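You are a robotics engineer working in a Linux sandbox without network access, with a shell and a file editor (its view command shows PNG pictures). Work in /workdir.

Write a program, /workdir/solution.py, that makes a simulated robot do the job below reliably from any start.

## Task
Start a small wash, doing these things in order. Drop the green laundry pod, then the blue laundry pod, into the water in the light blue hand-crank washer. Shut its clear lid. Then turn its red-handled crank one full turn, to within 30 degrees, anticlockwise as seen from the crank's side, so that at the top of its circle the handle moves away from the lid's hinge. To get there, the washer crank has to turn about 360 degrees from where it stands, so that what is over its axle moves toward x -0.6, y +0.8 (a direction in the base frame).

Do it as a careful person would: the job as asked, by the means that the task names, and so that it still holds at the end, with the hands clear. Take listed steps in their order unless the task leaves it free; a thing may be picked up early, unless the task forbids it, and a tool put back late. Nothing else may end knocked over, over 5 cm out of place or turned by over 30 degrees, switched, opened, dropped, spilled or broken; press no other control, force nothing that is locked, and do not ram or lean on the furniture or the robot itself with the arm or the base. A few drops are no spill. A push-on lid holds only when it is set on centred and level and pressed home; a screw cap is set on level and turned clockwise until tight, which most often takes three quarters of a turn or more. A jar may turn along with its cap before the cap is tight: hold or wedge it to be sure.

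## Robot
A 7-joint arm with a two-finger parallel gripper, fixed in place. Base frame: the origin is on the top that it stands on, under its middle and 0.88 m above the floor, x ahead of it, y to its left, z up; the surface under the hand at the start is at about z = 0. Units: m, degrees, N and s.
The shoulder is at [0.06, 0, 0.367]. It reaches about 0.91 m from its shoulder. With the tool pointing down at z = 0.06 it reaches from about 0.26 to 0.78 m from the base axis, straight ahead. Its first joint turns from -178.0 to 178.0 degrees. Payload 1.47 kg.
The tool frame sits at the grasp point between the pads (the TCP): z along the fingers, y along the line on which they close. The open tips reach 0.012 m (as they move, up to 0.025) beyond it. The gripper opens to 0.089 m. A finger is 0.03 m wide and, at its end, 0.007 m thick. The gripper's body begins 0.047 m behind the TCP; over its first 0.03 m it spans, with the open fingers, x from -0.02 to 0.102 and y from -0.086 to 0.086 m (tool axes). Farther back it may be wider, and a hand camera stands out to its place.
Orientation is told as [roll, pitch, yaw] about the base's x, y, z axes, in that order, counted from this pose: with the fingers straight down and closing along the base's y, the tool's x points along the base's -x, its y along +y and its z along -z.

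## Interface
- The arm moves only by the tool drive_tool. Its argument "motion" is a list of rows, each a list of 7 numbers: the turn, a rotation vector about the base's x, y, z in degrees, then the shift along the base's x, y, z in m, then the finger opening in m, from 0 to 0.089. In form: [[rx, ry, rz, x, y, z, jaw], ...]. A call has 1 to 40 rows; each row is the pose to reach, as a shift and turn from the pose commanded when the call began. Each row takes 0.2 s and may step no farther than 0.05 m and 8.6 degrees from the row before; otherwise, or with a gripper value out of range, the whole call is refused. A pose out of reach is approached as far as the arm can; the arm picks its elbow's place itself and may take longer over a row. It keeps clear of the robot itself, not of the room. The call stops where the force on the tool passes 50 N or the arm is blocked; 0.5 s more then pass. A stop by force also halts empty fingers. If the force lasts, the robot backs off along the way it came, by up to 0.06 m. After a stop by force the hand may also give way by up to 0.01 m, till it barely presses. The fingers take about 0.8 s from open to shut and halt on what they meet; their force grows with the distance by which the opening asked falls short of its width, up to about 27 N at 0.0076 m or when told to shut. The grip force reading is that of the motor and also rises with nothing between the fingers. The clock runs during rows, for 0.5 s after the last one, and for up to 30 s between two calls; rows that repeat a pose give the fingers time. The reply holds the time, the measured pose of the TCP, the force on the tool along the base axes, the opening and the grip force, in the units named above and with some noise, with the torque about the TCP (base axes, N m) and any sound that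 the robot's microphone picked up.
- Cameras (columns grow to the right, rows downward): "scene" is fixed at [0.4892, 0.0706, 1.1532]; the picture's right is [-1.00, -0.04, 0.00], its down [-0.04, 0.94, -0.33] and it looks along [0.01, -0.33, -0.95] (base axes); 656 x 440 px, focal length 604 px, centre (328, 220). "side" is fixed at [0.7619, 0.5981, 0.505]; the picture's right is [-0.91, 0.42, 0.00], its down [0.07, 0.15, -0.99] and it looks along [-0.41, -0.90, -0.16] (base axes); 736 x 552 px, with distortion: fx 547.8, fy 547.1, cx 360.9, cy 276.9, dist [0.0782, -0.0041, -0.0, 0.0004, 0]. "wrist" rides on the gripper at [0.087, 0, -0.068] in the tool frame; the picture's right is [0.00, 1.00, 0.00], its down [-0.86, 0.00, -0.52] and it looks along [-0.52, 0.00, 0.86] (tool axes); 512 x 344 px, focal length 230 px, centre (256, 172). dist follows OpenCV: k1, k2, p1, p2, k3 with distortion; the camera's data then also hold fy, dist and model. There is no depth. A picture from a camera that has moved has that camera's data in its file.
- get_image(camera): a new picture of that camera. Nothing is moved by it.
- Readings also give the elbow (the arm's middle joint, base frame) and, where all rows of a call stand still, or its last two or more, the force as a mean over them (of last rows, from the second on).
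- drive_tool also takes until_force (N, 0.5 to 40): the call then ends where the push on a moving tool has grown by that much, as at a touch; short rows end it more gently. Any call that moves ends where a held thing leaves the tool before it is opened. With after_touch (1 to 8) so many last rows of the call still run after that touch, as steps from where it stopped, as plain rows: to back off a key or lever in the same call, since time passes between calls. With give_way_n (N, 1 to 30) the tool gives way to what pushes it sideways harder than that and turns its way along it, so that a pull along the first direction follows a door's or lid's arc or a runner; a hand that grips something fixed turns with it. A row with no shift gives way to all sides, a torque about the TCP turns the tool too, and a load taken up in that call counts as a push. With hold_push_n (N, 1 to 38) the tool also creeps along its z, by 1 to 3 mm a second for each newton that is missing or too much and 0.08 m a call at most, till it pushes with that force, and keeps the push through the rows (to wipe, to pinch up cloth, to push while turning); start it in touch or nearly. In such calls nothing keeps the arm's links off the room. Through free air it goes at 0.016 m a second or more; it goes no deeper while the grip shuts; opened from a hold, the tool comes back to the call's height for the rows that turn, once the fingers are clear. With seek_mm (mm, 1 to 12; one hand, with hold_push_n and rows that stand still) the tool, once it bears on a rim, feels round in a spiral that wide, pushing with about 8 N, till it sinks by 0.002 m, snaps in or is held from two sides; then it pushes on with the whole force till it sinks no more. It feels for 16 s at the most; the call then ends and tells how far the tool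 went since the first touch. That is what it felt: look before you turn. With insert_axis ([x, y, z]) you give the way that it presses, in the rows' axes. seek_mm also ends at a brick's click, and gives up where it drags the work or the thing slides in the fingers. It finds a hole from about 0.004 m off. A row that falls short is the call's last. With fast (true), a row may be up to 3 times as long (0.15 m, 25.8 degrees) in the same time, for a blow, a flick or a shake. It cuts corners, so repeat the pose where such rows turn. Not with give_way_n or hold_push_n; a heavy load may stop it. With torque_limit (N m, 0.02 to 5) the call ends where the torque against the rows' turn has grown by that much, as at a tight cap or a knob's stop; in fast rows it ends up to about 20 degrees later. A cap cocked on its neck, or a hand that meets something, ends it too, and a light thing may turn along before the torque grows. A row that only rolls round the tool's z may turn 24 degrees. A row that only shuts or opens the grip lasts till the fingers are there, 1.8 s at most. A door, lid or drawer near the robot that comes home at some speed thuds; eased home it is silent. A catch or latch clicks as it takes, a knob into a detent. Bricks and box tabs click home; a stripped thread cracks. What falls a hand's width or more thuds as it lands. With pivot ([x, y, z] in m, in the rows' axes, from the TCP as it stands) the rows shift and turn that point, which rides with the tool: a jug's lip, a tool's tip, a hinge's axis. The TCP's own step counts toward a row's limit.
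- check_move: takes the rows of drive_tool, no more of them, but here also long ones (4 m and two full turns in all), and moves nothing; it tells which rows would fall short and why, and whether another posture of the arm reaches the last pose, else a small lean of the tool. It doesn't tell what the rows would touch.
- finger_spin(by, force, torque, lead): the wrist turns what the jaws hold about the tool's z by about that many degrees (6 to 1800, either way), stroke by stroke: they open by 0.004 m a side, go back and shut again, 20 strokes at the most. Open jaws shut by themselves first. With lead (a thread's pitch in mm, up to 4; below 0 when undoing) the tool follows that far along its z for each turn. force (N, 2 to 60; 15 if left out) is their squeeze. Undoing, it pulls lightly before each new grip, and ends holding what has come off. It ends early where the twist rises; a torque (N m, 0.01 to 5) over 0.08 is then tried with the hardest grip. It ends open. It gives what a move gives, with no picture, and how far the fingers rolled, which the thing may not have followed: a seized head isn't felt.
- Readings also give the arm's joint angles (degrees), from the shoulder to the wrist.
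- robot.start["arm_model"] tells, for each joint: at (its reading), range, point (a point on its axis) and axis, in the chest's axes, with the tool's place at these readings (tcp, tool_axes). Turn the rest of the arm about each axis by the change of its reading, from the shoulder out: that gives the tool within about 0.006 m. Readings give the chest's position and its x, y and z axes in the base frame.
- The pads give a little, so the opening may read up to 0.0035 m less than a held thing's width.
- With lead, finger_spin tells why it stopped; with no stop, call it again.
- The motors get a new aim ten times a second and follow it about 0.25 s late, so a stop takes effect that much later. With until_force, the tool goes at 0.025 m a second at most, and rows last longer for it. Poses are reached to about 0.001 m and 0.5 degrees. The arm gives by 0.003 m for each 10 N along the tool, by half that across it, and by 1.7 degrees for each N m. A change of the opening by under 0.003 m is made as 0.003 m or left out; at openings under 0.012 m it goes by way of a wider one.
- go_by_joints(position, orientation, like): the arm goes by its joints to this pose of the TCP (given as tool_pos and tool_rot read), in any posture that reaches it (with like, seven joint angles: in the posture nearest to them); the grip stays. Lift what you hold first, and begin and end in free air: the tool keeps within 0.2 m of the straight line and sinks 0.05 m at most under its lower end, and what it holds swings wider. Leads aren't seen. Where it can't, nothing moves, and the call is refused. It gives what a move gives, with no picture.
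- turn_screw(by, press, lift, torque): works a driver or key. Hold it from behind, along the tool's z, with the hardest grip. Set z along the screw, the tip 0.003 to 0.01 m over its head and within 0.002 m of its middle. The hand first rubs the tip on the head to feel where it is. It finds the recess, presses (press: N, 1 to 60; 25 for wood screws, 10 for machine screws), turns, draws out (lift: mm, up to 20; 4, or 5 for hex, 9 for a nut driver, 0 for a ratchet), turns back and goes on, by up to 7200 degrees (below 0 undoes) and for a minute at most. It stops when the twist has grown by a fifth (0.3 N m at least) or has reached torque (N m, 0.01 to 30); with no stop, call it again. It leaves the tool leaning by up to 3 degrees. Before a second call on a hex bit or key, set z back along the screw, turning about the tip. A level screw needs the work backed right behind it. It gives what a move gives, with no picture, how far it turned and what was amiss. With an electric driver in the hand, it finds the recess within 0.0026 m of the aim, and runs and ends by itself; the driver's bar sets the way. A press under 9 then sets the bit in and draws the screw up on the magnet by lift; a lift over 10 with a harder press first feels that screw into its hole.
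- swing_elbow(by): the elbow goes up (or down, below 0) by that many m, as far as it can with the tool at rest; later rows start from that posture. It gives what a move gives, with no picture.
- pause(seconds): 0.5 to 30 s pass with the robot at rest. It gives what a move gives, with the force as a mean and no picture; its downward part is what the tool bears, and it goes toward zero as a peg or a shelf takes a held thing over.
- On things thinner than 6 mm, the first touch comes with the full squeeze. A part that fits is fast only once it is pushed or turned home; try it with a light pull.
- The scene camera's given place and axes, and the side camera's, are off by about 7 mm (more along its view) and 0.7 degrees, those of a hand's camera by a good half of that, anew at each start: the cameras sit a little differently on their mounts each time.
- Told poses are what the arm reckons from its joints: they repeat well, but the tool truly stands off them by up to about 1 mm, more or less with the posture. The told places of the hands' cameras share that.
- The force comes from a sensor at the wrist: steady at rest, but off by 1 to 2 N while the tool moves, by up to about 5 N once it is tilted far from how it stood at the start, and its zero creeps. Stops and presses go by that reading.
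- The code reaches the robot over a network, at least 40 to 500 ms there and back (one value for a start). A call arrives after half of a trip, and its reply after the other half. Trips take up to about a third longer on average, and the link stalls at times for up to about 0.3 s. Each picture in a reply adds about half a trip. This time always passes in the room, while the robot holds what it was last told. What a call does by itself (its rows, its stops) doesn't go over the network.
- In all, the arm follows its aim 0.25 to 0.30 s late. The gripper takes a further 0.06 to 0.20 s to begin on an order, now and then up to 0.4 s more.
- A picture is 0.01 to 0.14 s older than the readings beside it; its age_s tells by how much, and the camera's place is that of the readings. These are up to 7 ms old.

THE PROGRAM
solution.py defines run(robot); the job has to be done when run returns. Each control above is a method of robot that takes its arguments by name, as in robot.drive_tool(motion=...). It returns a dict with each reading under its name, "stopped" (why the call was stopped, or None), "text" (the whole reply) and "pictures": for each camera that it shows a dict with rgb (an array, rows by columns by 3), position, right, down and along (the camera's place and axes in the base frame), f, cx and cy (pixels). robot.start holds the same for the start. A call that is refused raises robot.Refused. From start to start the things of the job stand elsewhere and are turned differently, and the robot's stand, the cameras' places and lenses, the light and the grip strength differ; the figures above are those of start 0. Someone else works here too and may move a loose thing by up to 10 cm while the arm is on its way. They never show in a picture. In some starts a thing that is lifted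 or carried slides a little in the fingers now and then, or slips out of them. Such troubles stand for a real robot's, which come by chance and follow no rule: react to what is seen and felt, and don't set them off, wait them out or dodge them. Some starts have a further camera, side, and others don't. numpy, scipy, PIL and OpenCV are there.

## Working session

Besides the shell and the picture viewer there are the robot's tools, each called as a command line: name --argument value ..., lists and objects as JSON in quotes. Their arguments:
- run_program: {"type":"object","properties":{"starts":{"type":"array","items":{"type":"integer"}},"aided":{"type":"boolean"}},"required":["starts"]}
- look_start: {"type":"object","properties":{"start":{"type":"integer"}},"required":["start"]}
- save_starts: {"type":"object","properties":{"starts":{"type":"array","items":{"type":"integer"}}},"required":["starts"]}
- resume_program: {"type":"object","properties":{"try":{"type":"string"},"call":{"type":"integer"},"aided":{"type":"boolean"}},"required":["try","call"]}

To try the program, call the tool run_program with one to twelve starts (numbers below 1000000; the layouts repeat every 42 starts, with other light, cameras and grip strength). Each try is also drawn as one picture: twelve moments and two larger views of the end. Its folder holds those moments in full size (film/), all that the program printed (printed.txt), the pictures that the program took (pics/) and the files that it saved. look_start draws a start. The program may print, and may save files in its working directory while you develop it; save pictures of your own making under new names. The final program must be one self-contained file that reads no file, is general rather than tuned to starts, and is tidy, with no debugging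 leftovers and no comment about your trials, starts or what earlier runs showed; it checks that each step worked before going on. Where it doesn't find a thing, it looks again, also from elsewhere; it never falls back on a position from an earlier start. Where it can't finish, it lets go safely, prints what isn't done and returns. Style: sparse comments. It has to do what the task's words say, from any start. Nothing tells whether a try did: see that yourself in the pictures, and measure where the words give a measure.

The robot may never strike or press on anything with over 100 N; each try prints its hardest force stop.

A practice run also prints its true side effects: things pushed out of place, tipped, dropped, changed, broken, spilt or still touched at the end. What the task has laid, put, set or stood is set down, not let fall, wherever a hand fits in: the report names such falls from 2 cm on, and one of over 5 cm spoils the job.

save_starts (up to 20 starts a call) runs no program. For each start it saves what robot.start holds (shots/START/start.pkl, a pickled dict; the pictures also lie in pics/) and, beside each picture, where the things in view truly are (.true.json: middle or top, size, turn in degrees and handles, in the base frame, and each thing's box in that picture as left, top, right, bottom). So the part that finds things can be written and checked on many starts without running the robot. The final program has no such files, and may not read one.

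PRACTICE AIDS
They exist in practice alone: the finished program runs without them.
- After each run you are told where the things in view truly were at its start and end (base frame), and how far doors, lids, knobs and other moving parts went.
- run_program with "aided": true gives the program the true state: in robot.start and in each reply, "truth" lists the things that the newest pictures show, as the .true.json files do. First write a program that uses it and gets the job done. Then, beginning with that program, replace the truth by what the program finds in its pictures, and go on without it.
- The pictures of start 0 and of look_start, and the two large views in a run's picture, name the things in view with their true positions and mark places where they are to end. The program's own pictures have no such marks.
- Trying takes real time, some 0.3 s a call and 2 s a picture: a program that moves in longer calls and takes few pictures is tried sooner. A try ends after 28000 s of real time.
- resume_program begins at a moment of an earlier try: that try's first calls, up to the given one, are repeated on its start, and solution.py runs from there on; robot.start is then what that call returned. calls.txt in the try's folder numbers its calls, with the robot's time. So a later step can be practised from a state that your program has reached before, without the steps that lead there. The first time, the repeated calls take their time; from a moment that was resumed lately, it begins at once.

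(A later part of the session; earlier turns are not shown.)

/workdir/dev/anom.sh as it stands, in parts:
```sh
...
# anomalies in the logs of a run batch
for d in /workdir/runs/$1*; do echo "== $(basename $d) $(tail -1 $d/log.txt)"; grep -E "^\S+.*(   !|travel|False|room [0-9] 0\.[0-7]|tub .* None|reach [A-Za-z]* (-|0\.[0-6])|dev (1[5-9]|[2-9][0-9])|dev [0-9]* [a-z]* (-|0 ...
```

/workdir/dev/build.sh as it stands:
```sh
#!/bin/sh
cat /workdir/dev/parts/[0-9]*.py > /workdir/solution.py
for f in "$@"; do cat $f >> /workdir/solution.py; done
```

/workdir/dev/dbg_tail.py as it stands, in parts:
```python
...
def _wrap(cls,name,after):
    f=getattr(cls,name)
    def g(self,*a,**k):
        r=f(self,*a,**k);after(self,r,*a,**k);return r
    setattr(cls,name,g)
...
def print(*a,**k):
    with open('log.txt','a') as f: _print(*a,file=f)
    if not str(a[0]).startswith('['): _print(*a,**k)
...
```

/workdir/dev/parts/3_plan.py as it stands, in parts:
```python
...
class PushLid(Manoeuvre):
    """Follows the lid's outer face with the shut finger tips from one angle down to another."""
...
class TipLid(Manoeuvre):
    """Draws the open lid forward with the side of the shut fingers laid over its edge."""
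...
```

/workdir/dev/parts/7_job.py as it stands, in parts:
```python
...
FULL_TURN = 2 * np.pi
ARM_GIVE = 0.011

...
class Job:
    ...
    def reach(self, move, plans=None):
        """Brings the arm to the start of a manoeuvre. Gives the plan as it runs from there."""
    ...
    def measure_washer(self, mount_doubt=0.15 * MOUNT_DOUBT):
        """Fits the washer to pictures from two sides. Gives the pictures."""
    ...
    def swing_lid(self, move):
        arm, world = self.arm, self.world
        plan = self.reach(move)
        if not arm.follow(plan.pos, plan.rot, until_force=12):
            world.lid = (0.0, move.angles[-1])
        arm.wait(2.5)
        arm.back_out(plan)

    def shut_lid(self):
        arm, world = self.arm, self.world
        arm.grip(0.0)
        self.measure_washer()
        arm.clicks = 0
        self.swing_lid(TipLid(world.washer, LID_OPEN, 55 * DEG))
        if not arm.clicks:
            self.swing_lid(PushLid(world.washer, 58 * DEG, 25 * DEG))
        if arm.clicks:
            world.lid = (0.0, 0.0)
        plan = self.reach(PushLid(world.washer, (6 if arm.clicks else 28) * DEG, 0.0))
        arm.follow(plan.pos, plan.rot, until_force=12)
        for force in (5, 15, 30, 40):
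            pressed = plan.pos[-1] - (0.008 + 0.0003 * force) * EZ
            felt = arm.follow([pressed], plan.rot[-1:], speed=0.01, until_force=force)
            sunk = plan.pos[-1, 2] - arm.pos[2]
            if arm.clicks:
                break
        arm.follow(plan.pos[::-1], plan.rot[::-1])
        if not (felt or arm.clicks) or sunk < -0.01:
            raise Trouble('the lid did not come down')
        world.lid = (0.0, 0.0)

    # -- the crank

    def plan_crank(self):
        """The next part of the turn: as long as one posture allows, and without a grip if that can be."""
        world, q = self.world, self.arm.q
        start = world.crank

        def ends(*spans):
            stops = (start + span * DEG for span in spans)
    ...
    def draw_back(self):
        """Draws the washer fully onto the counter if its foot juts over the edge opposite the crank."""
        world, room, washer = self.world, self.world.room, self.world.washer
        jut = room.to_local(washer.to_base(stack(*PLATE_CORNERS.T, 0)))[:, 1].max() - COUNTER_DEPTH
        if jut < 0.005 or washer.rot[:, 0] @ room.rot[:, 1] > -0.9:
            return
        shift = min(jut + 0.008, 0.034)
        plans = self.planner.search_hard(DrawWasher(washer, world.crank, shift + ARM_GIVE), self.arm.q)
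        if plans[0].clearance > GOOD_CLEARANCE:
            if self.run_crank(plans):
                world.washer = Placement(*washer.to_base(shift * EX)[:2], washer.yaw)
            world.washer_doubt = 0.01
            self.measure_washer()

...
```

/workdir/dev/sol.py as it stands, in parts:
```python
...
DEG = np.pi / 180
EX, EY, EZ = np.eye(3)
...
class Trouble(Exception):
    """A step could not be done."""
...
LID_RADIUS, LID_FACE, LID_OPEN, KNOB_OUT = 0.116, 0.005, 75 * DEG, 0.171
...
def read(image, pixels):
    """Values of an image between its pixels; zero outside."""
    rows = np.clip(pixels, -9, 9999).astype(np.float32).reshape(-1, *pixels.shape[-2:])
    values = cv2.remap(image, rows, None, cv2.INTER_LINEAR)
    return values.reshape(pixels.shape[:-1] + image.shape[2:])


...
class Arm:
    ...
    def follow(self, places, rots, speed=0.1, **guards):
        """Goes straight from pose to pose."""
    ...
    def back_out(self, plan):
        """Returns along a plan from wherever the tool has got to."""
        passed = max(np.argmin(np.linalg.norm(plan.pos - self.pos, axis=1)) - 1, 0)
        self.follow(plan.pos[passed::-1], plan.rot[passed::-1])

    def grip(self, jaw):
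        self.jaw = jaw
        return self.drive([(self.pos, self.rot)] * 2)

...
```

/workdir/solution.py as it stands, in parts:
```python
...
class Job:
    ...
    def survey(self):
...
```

```bash
cd /workdir; for s in 10 52 178 94; do echo == $s; grep -v ODD runs/067_start$s/log.txt | grep -v "go None\|fit 1\|LookAtW\|pods" | sed -E 's/the commanded pose[^[]*//; s/the force on the tool //' | cut -c1-170 | sed -n '/DrawWasher/,$p' | head -26; done
```

```text
== 10
[  30   7] reach DrawWasher 1.31 [29,16,-42,109,-7,47,-91] -0--0
[  38   7]   grip 0.0238 17.2 F [-0.4, 0.0, 0.4] crank -0
[  62  10]   fit 2 (0.6325 -0.0161 266.6) c -2.2 [109  33   8] [0.85 1.   1.  ] True [-3.   3.5  0.3 -0.3 -0.1  0.1]
pulled (0.6325 -0.0161 266.6)
[  72  10] reach DrawWasher 1.27 [11,18,-43,151,-27,-48,105] -2--2
[  80  10]    ! None ['heard: click'] F [-0.8, 0.2, 0.3] pos [0.6127, -0.2078, 0.2319]
[  80  10]   grip 0.0241 16.6 F [-0.8, 0.2, 0.3] crank -2
[ 116  14]   fit 2 (0.6317 -0.0260 267.0) c -2.9 [120  36   7] [0.92 1.   1.  ] True [-3.3  3.6  0.5 -0.3 -0.1  0.1]
pulled (0.6317 -0.0260 267.0)
[ 130  16]   fit 2 (0.6319 -0.0261 267.1) c -2.7 [123  33   3] [0.95 1.   1.  ] True [-3.1  3.4  0.5 -0.3 -0.1  0.1]
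[ 136  16] reach TipLid 1.33 [35,24,-32,72,-20,66,58] 
[ 157  17] reach PushLid 1.31 [14,32,-16,57,-12,86,-150] 
[ 175  17] reach PushLid 1.57 [6,24,-2,75,-6,90,-81] 
[ 183  17]    ! stopped in row 4: passed its limit at 50 N (the readings are from after the stop); [] F [1.0, -0.6, 4.0] pos [0.5609, 0.0217, 0.2492]
[ 185  17]    ! stopped in row 6: changed by as much as was asked; [] F [-0.1, -0.5, 1.6] pos [0.5611, 0.0218, 0.2493]
[ 188  17]    ! stopped in row 10: changed by as much as was asked; [] F [0.0, -0.3, 1.5] pos [0.5613, 0.0219, 0.2493]
[ 192  17]    ! stopped in row 11: changed by as much as was asked; [] F [-0.8, 0.2, 2.1] pos [0.5617, 0.022, 0.2493]
[ 214  20] reach Look 1.36 [-2,-21,25,103,1,86,-72] 
[ 220  21] reach Look 1.72 [21,35,11,45,-29,90,-2] 
[ 225  22] reach Look 1.72 [-12,17,13,66,-29,93,38] 
[ 237  24]   fit 2 (0.5021 -0.0267 253.4) c -7.2 [120  34   0] [0.94 1.   0.  ] True [-3.   3.4  0.7 -0.3 -0.1  0.1]
shut (0.5021 -0.0267 253.4)
[ 245  25] reach TurnCrank 1.31 [-13,18,2,99,-23,86,97] -7-23
[ 251  25]   grip 0.023 16.4 F [0.0, 0.2, 0.1] crank -7
[ 447  25]    ! stopped in row 14: the arm was blocked (forearm on something outside); [] F [0.9, -0.2, 0.4] pos [0.4505, -0.2014, 0.2364]
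loaded for 195 stopped in row 14: the arm was blocked ( 0.023 0.023 [([0.51, -0.032], -107.0)]
== 52
[  19   8] reach DrawWasher 1.30 [-14,3,1,127,-30,27,108] 1-1
[  25   8]   grip 0.0235 19.7 F [0.0, -0.5, 1.0] crank 1
[  28   8]    ! None ['heard: click'] F [2.0, 13.8, 0.4] pos [0.6202, -0.2039, 0.2336]
[  41  10]   fit 2 (0.6331 -0.0211 266.8) c 0.2 [98 34  0] [0.94 1.   0.  ] True [ 1.  -1.3  3.5 -0.2  0.2  0.1]
pulled (0.6331 -0.0211 266.8)
[  46  10] reach DrawWasher 1.31 [5,7,-22,122,-15,30,-89] 0-0
[  52  10]   grip 0.0232 19.3 F [-0.1, -0.1, 0.7] crank 0
[  69  12]   fit 2 (0.6329 -0.0258 267.4) c 0.7 [116  36   8] [0.89 1.   1.  ] True [ 0.7 -1.3  3.3 -0.2  0.2  0.1]
pulled (0.6329 -0.0258 267.4)
[  81  14]   fit 2 (0.6329 -0.0257 267.4) c 0.9 [114  36   7] [0.91 1.   1.  ] True [ 0.7 -1.2  3.4 -0.2  0.2  0.1]
[  85  15] reach TipLid 1.35 [16,10,3,97,-65,55,76] 
[ 101  15] reach PushLid 1.28 [17,43,-20,44,-19,95,26] 
[ 118  16] reach PushLid 1.63 [2,34,-18,61,11,103,80] 
[ 126  16]    ! stopped in row 3: changed by as much as was asked; [] F [-1.3, -0.4, 1.7] pos [0.5603, -0.0702, 0.247]
[ 128  16]    ! stopped in row 6: changed by as much as was asked; [] F [-1.4, -0.2, 2.5] pos [0.5602, -0.0703, 0.2466]
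[ 131  16]    ! stopped in row 9: changed by as much as was asked; [] F [-2.4, -0.2, 3.6] pos [0.56, -0.0702, 0.2464]
== 178
[  24   8] reach DrawWasher 1.32 [11,5,-22,125,-31,30,111] 1-1
[  30   8]   grip 0.0236 20.4 F [0.8, -0.7, 0.8] crank 1
[  35   8]    ! None ['heard: click'] F [0.4, -0.2, 0.7] pos [0.6197, -0.2035, 0.2335]
[  46  10]   fit 2 (0.6352 -0.0186 267.1) c 2.2 [100  35   2] [0.93 0.97 1.  ] True [-2.1  1.5  3.  -0.2 -0.1  0. ]
pulled (0.6352 -0.0186 267.1)
[  52  11] reach DrawWasher 1.31 [11,3,-32,133,13,12,-116] 2-2
[  58  11]   grip 0.0236 19.9 F [0.4, -0.6, 0.5] crank 2
[  77  14]   fit 2 (0.6351 -0.0285 267.6) c 2.4 [122  27   8] [0.9  0.96 1.  ] True [-2.3  1.4  3.  -0.2 -0.1  0. ]
pulled (0.6351 -0.0285 267.6)
[  93  16]   fit 2 (0.6350 -0.0283 267.0) c 1.2 [112  33   0] [0.91 0.97 0.  ] True [-2.1  1.4  3.  -0.2 -0.1  0. ]
[  98  17] reach TipLid 1.43 [-27,9,28,90,-15,47,-150] 
[ 115  17] reach PushLid 1.30 [-19,37,35,50,-20,91,-138] 
[ 135  18] reach PushLid 1.59 [-20,29,35,73,-17,92,18] 
[ 142  18]    ! stopped in row 1: passed its limit at 50 N (the readings are from after the stop); [] F [-0.4, -0.1, 0.3] pos [0.569, 0.0317, 0.2496]
[ 144  18]    ! stopped in row 7: changed by as much as was asked; [] F [0.6, -0.2, 1.1] pos [0.5707, 0.0318, 0.2484]
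[ 147  18]    ! stopped in row 10: changed by as much as was asked; [] F [-0.4, -0.1, 1.8] pos [0.5705, 0.0323, 0.2484]
== 94
[  32   8] reach DrawWasher 1.30 [4,2,-20,130,-18,20,96] 1-1
[  38   8]   grip 0.0238 15.9 F [0.0, 0.2, 0.3] crank 1
[  41   8]    ! None ['heard: click'] F [0.8, 11.6, -0.2] pos [0.6184, -0.2132, 0.2328]
[  55   9]   fit 2 (0.6350 -0.0154 267.1) c 1.5 [124  36   4] [0.93 1.   1.  ] True [-0.4 -0.5  3.2  0.1 -0.   0. ]
pulled (0.6350 -0.0154 267.1)
[  67  10] reach DrawWasher 1.29 [9,15,-23,108,-14,48,-91] 1-1
[  74  10]   grip 0.0238 17.3 F [0.4, 0.1, -0.2] crank 1
[  93  12]   fit 2 (0.6334 -0.0249 267.5) c -0.1 [117  36   8] [0.92 1.   1.  ] True [-0.4 -0.   3.1  0.1 -0.   0. ]
pulled (0.6334 -0.0249 267.5)
[ 104  14]   fit 2 (0.6334 -0.0247 267.5) c -0.2 [117  35   8] [0.94 1.   1.  ] True [-0.1 -0.1  3.1  0.1 -0.   0. ]
[ 110  15] reach TipLid 1.30 [-10,8,6,90,-1,48,39] 
[ 127  16] reach PushLid 1.33 [-1,43,-18,45,20,90,-15] 
[ 143  17] reach PushLid 1.50 [13,33,-16,62,7,101,-51] 
[ 151  17]    ! stopped in row 3: changed by as much as was asked; [] F [-0.5, 0.2, 1.7] pos [0.5647, 0.0306, 0.247]
[ 153  17]    ! stopped in row 6: changed by as much as was asked; [] F [-0.9, 0.1, 1.8] pos [0.5645, 0.0307, 0.2469]
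[ 156  17]    ! stopped in row 9: changed by as much as was asked; [] F [-1.7, -0.1, 3.1] pos [0.565, 0.0303, 0.2468]
[ 159  17]    ! stopped in row 10: changed by as much as was asked; [] F [-3.0, 0.1, 4.1] pos [0.565, 0.0299, 0.2468]
[ 174  18]   fit 2 (0.6336 -0.0247 267.2) c -0.7 [110  25   3] [0.96 1.   1.  ] True [-0.1 -0.2  3.1  0.1 -0.   0. ]
shut (0.6336 -0.0247 267.2)
[ 182  19] reach TurnCrank 1.31 [-5,22,-9,94,-15,61,87] -1-29
[ 189  19]   grip 0.0238 16.4 F [0.6, 0.0, -0.3] crank -1
loaded for 439 None 0.0238 0.0238 [([0.643, -0.026], -93.0)]
```

```bash
cd /workdir/dev; python - <<'E'
p='parts/7_job.py'; s=open(p).read()
old=s[s.index("    def shut_lid(self):"):s.index("    # -- the crank")]
new='''    def press_lid(self):
        """Presses ever harder till the catch clicks. Tells whether the lid is home."""
        arm = self.arm
        plan = self.reach(PushLid(self.world.washer, 28 * DEG, 0.0))
        felt = arm.follow(plan.pos, plan.rot, until_force=12)
        for force in (5, 15, 30, 40):
            if not arm.clicks:
                pressed = plan.pos[-1] - (0.008 + 0.0003 * force) * EZ
                felt = arm.follow([pressed], plan.rot[-1:], speed=0.01, until_force=force) or felt
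        down = arm.pos[2] < plan.pos[-1, 2] + 0.01
        arm.back_out(plan)
        return arm.clicks or (felt and down)

    def shut_lid(self):
        arm, world = self.arm, self.world
        arm.grip(0.0)
        self.measure_washer()
        arm.clicks = 0
        self.swing_lid(TipLid(world.washer, LID_OPEN, 55 * DEG))
        if not arm.clicks:
            self.swing_lid(PushLid(world.washer, 58 * DEG, 25 * DEG))
        if not arm.clicks and not self.press_lid():
            raise Trouble('the lid did not come down')
        world.lid = (0.0, 0.0)

'''
s=s.replace(old,new)
s=s.replace("ARM_GIVE = 0.011","ARM_GIVE = 0.015").replace("shift = min(jut + 0.008, 0.034)","shift = min(jut + 0.008, 0.032)")
open(p,'w').write(s)
E
cd ..
echo "clicks in lid step over logged runs:"; for f in runs/0[3-6]*_start*/log.txt; do if grep -q "Done: shut" $f; then n=$(sed -n '/reach TipLid/,/Done: shut/p' $f | grep -n "click" | head -1 | cut -d: -f1); m=$(sed -n '/reach TipLid/,/Done: shut/p' $f | grep -n "reach PushLid" | head -1 | cut -d: -f1); if [ -z "$n" ]; then echo noclick $f; elif [ $n -lt $m ]; then echo early; else echo late $f; fi; fi; done | sort | uniq -c
echo; grep -v "ODD\|go None" runs/064_start1086/log.txt | sed -E 's/the commanded pose[^[]*//' | cut -c1-170 | sed -n '/reach Pick/,/Done: drop in the green/p' | head -40
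echo; grep -h -A1 "  grip 0.04" runs/0[456]*_start*/log.txt | grep -v "^--" | sed -E 's/the commanded pose[^[]*//' | cut -c1-130 | head -40
```

```text
clicks in lid step over logged runs:
     75 early

[  59  60] reach Pick 0.21 [-95,-15,-30,172,-13,36,154] 
[  65  60]    ! out of reach [] F [0.0, 0.1, -0.1] pos [-0.0289, -0.1513, 0.0447]
[  79  61] reach Look 1.33 [-98,-12,-40,160,-4,50,-115] 
[  79  61]   pods green [('(-0.1060 -0.1254 15.0)', 0.92, True, '')]
[ 115 124] reach Pick 0.15 [-132,16,9,143,-20,58,-15] 
[ 116 124]   pods green [('(-0.1073 -0.1243 17.0)', 0.9, True, '')]
[ 119 124]   pods green [('(-0.1073 -0.1260 12.0)', 0.77, True, '')]
[ 124 124]   grip 0.0333 12.7 F [-0.1, -0.1, 4.2] crank 0
[ 137 126]    ! the held thing left the tool; ['heard: thud'] F [0.5, -0.1, 1.3] pos [0.3213, -0.1665, 0.2477]
[ 137 126]    go the held thing left the tool; [-50,-24,25,150,9,50,-76] dev 5 room 2.08
[ 137 126]   travel the held thing left the tool; 
The green pod slipped from the fingers.
[ 138 127]   pods green []
[ 142 127] reach Look 1.72 [-51,-11,13,160,18,32,-109] 
[ 142 127]   pods green [('(0.3924 -0.1367 -58.0)', 0.88, True, 'E')]
[ 170 148] reach Pick 0.52 [40,58,2,143,95,-60,24] 
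[ 171 148]   pods green [('(0.3891 -0.1344 -58.0)', 0.77, True, 'E')]
[ 174 148]   pods green [('(0.3902 -0.1362 -54.0)', 0.86, True, 'E')]
[ 178 148]   grip 0.0272 0.0 F [0.5, 0.3, 0.8] crank 0
[ 180 148]   grip 0.0144 5.6 F [0.4, 0.2, 1.7] crank 0
[ 190 149]    go refused [26,1,-23,147,51,-19,58] dev 52 self 2.23
[ 194 149]    tool None [26,1,-23,147,51,-19,58] dev 2
[ 194 149]    go refused [16,-3,-22,147,33,7,110] dev 51 self 2.23
[ 197 149]    tool None [16,-3,-22,147,33,7,110] dev 3
[ 199 149] reach Drop 1.46 [8,-8,-14,132,2,43,135] 
[ 199 150]   fit 1 (0.5475 -0.0482 266.2) c 0.3 [49  0  0] [0.92 0.   0.  ] False 
[ 209 150]   tub green [-0.032  0.066  0.105]
Done: drop in the green pod
[ 221 151] reach Pick 1.62 [4,-4,-24,162,-11,36,-22] 
[ 222 151]   pods blue [('(0.2686 -0.0958 12.0)', 0.98, True, '')]
[ 225 151]   pods blue [('(0.2681 -0.0959 15.0)', 1.0, True, '')]
[ 230 151]   grip 0.0317 10.7 F [-1.0, -0.1, 5.1] crank 0
[ 238 152] reach Drop 1.42 [12,-10,-15,138,-13,34,70] 
[ 238 153]   fit 1 (0.5482 -0.0488 266.2) c 0.3 [58  0  0] [1. 0. 0.] False 
[ 249 153]   tub blue [ 0.01  -0.022  0.105]
Done: drop in the blue pod
[ 254 153] reach LookAtWasher 1.72 [12,-13,-15,124,-20,59,69] 
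[ 254 154]   fit 1 (0.5490 -0.0494 265.6) c -0.5 [59 17  1] [0.98 1.   1.  ] True 
[ 263 154] reach LookAtWasher 1.65 [1,-2,1,109,-17,73,-155] 
[ 263 154]   fit 1 (0.5485 -0.0482 265.5) c -0.6 [72 18  3] [1.   1.   0.75] True 

[ 131  58]   grip 0.0428 7.5 F [0.7, -0.5, 6.1] crank 0
[ 132  58]    ! stopped in row 3: the held thing left the tool; [] F [0.0, -0.1, 0.0] pos [-0.0024, -0.191, 0.0548]
```

```bash
cd /workdir/dev; ./build.sh; diff final_v4.py ../solution.py; awk 'length>120' ../solution.py; wc -l ../solution.py; python -c "
import runpy;runpy.run_path('/workdir/solution.py')"; grep -n "open(\|_log\|truth" ../solution.py
```

```text
1a2,3
> import itertools
> 
170,172c172,175
< RADIUS = np.array([ball[2] for ball in BALLS] + FINGER_RADII * 2)
< LINK = np.r_[BALL_LINK, [7] * 2 * len(FINGER_RADII)]
< KIND = np.r_[np.where(BALL_LINK == 7, HAND, ARM), FINGER_KINDS * 2]
---
> LOAD_RADIUS = 0.03
> RADIUS = np.array([ball[2] for ball in BALLS] + FINGER_RADII * 2 + [LOAD_RADIUS])
> LINK = np.r_[BALL_LINK, [7] * (2 * len(FINGER_RADII) + 1)]
> KIND = np.r_[np.where(BALL_LINK == 7, HAND, ARM), FINGER_KINDS * 2, PAD]
235c238,239
< def finger_balls(jaw):
---
> def finger_balls(jaw, carrying):
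>     """Both fingers, then the held pod, whose sphere rests in the palm while nothing is held."""
243c247,248
<     return np.concatenate([one, one * [1, -1, 1]], 1)
---
>     load = stack(0, 0, np.where(carrying, tip - 0.004, -0.125))
>     return np.concatenate([one, one * [1, -1, 1], load[:, None]], 1)
246c251
< def robot_balls(q, jaw):
---
> def robot_balls(q, jaw, carrying=False):
251c256
<     fingers = finger_balls(np.broadcast_to(jaw, len(q)))
---
>     fingers = finger_balls(np.broadcast_to(jaw, len(q)), carrying)
325c330
<         balls = robot_balls(q, jaw)
---
>         balls = robot_balls(q, jaw, self.carrying)
587c592
<         marks = np.linspace(start, end, 1 + int(np.ceil(abs(end - start) / stroke - 0.2)))
---
>         marks = np.linspace(start, end, 1 + max(int(np.ceil(abs(end - start) / stroke - 0.2)), 1))
629a635,646
> class DrawWasher(TurnCrank):
>     """Takes the handle and pulls along the crank's axle."""
> 
>     def __init__(self, washer, crank, pull):
>         super().__init__(washer, crank, crank)
>         self.shifts = np.interp(np.arange(len(self.angles)), [3, 5], [0, pull])[:, None] * washer.rot[:, 0]
> 
>     def paths(self, x):
>         pos, rot, cost = super().paths(x)
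>         return pos + self.shifts, rot, cost
> 
> 
1396a1414
> ARM_GIVE = 0.015
1444,1446c1462,1470
<     def look_at(self, target, distance, unlike=None):
<         self.reach(Look(self.world, target, distance, self.arm.jaw, unlike))
<         return self.picture()
---
>     def look_at(self, target, distances, unlike=None):
>         """Pictures of a place from one side after another, as far as the arm can get there."""
>         for distance in distances:
>             try:
>                 self.reach(Look(self.world, target, distance, self.arm.jaw, unlike))
>             except Trouble:
>                 continue
>             unlike = self.arm.rot
>             yield self.picture()
1456,1457c1480
<                 self.reach(plans[0].move, plans)
<                 yield self.picture()
---
>                 yield from self.look_at(spot, [distance])
1560,1561c1583
<                 yield self.look_at(last.origin, 0.24)
<                 yield self.look_at(last.origin, 0.34, self.arm.rot)
---
>                 yield from self.look_at(last.origin, [0.24, 0.34])
1570,1573c1592,1596
<                 for near in self.pods_in(self.look_at(pod.origin, 0.22, self.arm.rot), colour)[:1]:
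<                     if near.likeness > 0.55:
<                         world.pods[colour] = near
<                         return near
---
>                 for close_up in self.look_at(pod.origin, [0.22], self.arm.rot):
>                     for near in self.pods_in(close_up, colour)[:1]:
>                         if near.likeness > 0.55:
>                             world.pods[colour] = near
>                             return near
1663,1669c1686,1696
<         place = self.in_tub(self.picture(), colour)
<         for distance in (0.33, 0.28, 0.38):
<             if place is None:
<                 place = self.in_tub(self.look_at(water, distance, self.arm.rot), colour)
<         if place is not None:
<             self.floating.append(place)
<         return place is not None
---
>         for view in itertools.chain([self.picture()], self.look_at(water, [0.33, 0.28, 0.38], self.arm.rot)):
>             if (place := self.in_tub(view, colour)) is not None:
>                 self.floating.append(place)
>                 return True
>         return False
> 
>     def mark_fallen(self, colour):
>         """Notes where a pod that has slipped may lie, so that the arm keeps off it."""
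>         below = Pod(self.arm.pos, 0.0)
>         seen = [pod for pod in self.pods_in(self.picture(), colour) if apart(pod, below) < 0.3]
>         self.world.pods[colour] = seen[0] if seen else below
1681a1709
>                 self.mark_fallen(colour)
1683a1712
>                 world.pods.pop(colour, None)
1685c1714
<             world.pods[colour] = below
---
>             world.pods.setdefault(colour, below)
1698a1728,1740
>     def press_lid(self):
>         """Presses ever harder till the catch clicks. Tells whether the lid is home."""
>         arm = self.arm
>         plan = self.reach(PushLid(self.world.washer, 28 * DEG, 0.0))
>         felt = arm.follow(plan.pos, plan.rot, until_force=12)
>         for force in (5, 15, 30, 40):
>             if not arm.clicks:
>                 pressed = plan.pos[-1] - (0.008 + 0.0003 * force) * EZ
>                 felt = arm.follow([pressed], plan.rot[-1:], speed=0.01, until_force=force) or felt
>         down = arm.pos[2] < plan.pos[-1, 2] + 0.01
>         arm.back_out(plan)
>         return arm.clicks or (felt and down)
> 
1707,1718c1749
<         if arm.clicks:
<             world.lid = (0.0, 0.0)
<         plan = self.reach(PushLid(world.washer, (6 if arm.clicks else 28) * DEG, 0.0))
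<         arm.follow(plan.pos, plan.rot, until_force=12)
<         for force in (5, 15, 30, 40):
<             pressed = plan.pos[-1] - (0.008 + 0.0003 * force) * EZ
<             felt = arm.follow([pressed], plan.rot[-1:], speed=0.01, until_force=force)
<             sunk = plan.pos[-1, 2] - arm.pos[2]
<             if arm.clicks:
<                 break
<         arm.follow(plan.pos[::-1], plan.rot[::-1])
<         if not (felt or arm.clicks) or sunk < -0.01:
---
>         if not arm.clicks and not self.press_lid():
1781a1813,1826
>     def draw_back(self):
>         """Draws the washer fully onto the counter if its foot juts over the edge opposite the crank."""
>         world, room, washer = self.world, self.world.room, self.world.washer
>         jut = room.to_local(washer.to_base(stack(*PLATE_CORNERS.T, 0)))[:, 1].max() - COUNTER_DEPTH
>         if jut < 0.005 or washer.rot[:, 0] @ room.rot[:, 1] > -0.9:
>             return
>         shift = min(jut + 0.008, 0.032)
>         plans = self.planner.search_hard(DrawWasher(washer, world.crank, shift + ARM_GIVE), self.arm.q)
>         if plans[0].clearance > GOOD_CLEARANCE:
>             if self.run_crank(plans):
>                 world.washer = Placement(*washer.to_base(shift * EX)[:2], washer.yaw)
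>             world.washer_doubt = 0.01
>             self.measure_washer()
> 
1783a1829,1830
>         self.measure_washer()
>         self.draw_back()
1784a1832
>             mishaps += not self.run_crank(self.plan_crank())
1788d1835
<             mishaps += not self.run_crank(self.plan_crank())
1864 ../solution.py
```

```bash
cd /workdir/dev; cp ../solution.py final_v5.py; cat > e19.py <<'E'


def _deaf(s,r,*a,**k): s.clicks=0
_wrap(Arm,'note',_deaf)
def run(robot):
    job=Job(robot);job.survey();job.shut_lid();print('lid ok')
E
./build.sh dbg_tail.py e19.py
```

```text
(no output)
```

run_program --starts '[0,12]' --aided true

```text
start 0: the program ran to its end; ended at 106 s after 39 calls; force stops 0; side effects: none; picture: runs/068_start0/film.png
truly, at the start (base frame, m): laundry pod middle [0.336, -0.144, 0.009], turned 90.0 degrees; hand-crank washer middle [0.557, -0.168, 0.109], turned -144.0 degrees; laundry pod middle [0.231, -0.2, 0.009], turned 54.0 degrees; hand-crank washer lid middle [0.606, -0.231, 0.333], turned to 74.7 degrees (shut 0.0, open 100.0); washer crank middle [0.422, -0.256, 0.201], turned to -0.0 degrees (shut 0.0, open 360.0); floor cleaner bottle middle [0.09, -0.309, 0.709], turned 172.0 degrees
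truly, at the end (base frame, m): laundry pod middle [0.336, -0.144, 0.009], turned 90.0 degrees; hand-crank washer middle [0.557, -0.168, 0.109], turned -144.0 degrees; laundry pod middle [0.231, -0.2, 0.009], turned 54.0 degrees; hand-crank washer lid middle [0.553, -0.158, 0.218], turned to -0.0 degrees (shut 0.0, open 100.0); washer crank middle [0.422, -0.256, 0.201], turned to -0.0 degrees (shut 0.0, open 360.0); dryer sheet box middle [0.722, -0.305, 0.635], turned -179.0 degrees; colour sheet box middle [0.722, -0.37, 0.635], turned -178.0 degrees; salt block middle [0.864, -0.313, 0.62], turned -177.0 degrees
truly, parts that move: hand-crank washer lid turns from 0 (shut) to 100 (open) degrees: 74.7 at the start, -0 to 74.7 on the way, -0 at the end; washer crank turns from 0 (shut) to 360 (open) degrees: -0 at the start, -0 to -0 on the way, -0 at the end; detergent dispenser pump slides from 0 (shut) to 14 (open) mm: -0 at the start, -0 to -0 on the way, -0 at the end
lid ok

start 12: the program ran to its end; ended at 89 s after 36 calls; force stops 0; side effects: none; picture: runs/068_start12/film.png
truly, at the start (base frame, m): laundry pod middle [0.247, 0.026, 0.009], turned -173.0 degrees; hand-crank washer middle [0.606, -0.193, 0.109], turned -6.0 degrees; laundry pod middle [0.267, -0.095, 0.009], turned 30.0 degrees; hand-crank washer lid middle [0.612, -0.113, 0.333], turned to 74.7 degrees (shut 0.0, open 100.0); washer crank middle [0.765, -0.218, 0.201], turned to -0.0 degrees (shut 0.0, open 360.0); dryer sheet box middle [0.672, -0.305, 0.635], turned -179.0 degrees; colour sheet box middle [0.672, -0.37, 0.635], turned -178.0 degrees; colour sheet box middle [0.672, -0.436, 0.635], turned 178.0 degrees; floor cleaner bottle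 middle [0.04, -0.309, 0.709], turned 172.0 degrees; floor cleaner bottle middle [0.041, -0.382, 0.709], turned 175.0 degrees; salt block middle [0.814, -0.313, 0.62], turned -177.0 degrees
truly, at the end (base frame, m): laundry pod middle [0.247, 0.026, 0.009], turned -173.0 degrees; hand-crank washer middle [0.606, -0.193, 0.109], turned -6.0 degrees; laundry pod middle [0.267, -0.095, 0.009], turned 30.0 degrees; hand-crank washer lid middle [0.603, -0.203, 0.218], turned to -0.0 degrees (shut 0.0, open 100.0); washer crank middle [0.765, -0.218, 0.201], turned to -0.0 degrees (shut 0.0, open 360.0); dryer sheet box middle [0.672, -0.305, 0.635], turned -179.0 degrees; colour sheet box middle [0.672, -0.37, 0.635], turned -178.0 degrees; colour sheet box middle [0.672, -0.436, 0.635], turned 178.0 degrees; salt block middle [0.814, -0.313, 0.62], turned -177.0 degrees; detergent dispenser pump middle [0.16, -0.342, 0.22], slid to -0.0 (shut 0.0, open 0.014); dryer sheet box middle [0.809, -0.389, 0.635], turned -176.0 degrees
truly, parts that move: hand-crank washer lid turns from 0 (shut) to 100 (open) degrees: 74.7 at the start, -0 to 74.7 on the way, -0 at the end; washer crank turns from 0 (shut) to 360 (open) degrees: -0 at the start, -0 to -0 on the way, -0 at the end; spin dryer lid turns from 0 (shut) to 100 (open) degrees: -0 at the start, -0 to -0 on the way, -0 at the end; detergent dispenser pump slides from 0 (shut) to 14 (open) mm: -0 at the start, -0 to -0 on the way, -0 at the end; top centre laundry drawer slides from 0 (shut) to 420 (open) mm: 0 at the start, 0 to 0 on the way, 0 at the end
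lid ok
```

```bash
cd /workdir; cp dev/final_v5.py solution.py; tail -5 solution.py
```

```text
            steps[0][1]()
            print('Done:', steps.pop(0)[0])
    except (Trouble, robot.Refused) as trouble:
        print(f'Stopped: {trouble}. Not done:', ', '.join(name for name, _ in steps))
        job.let_go()
```

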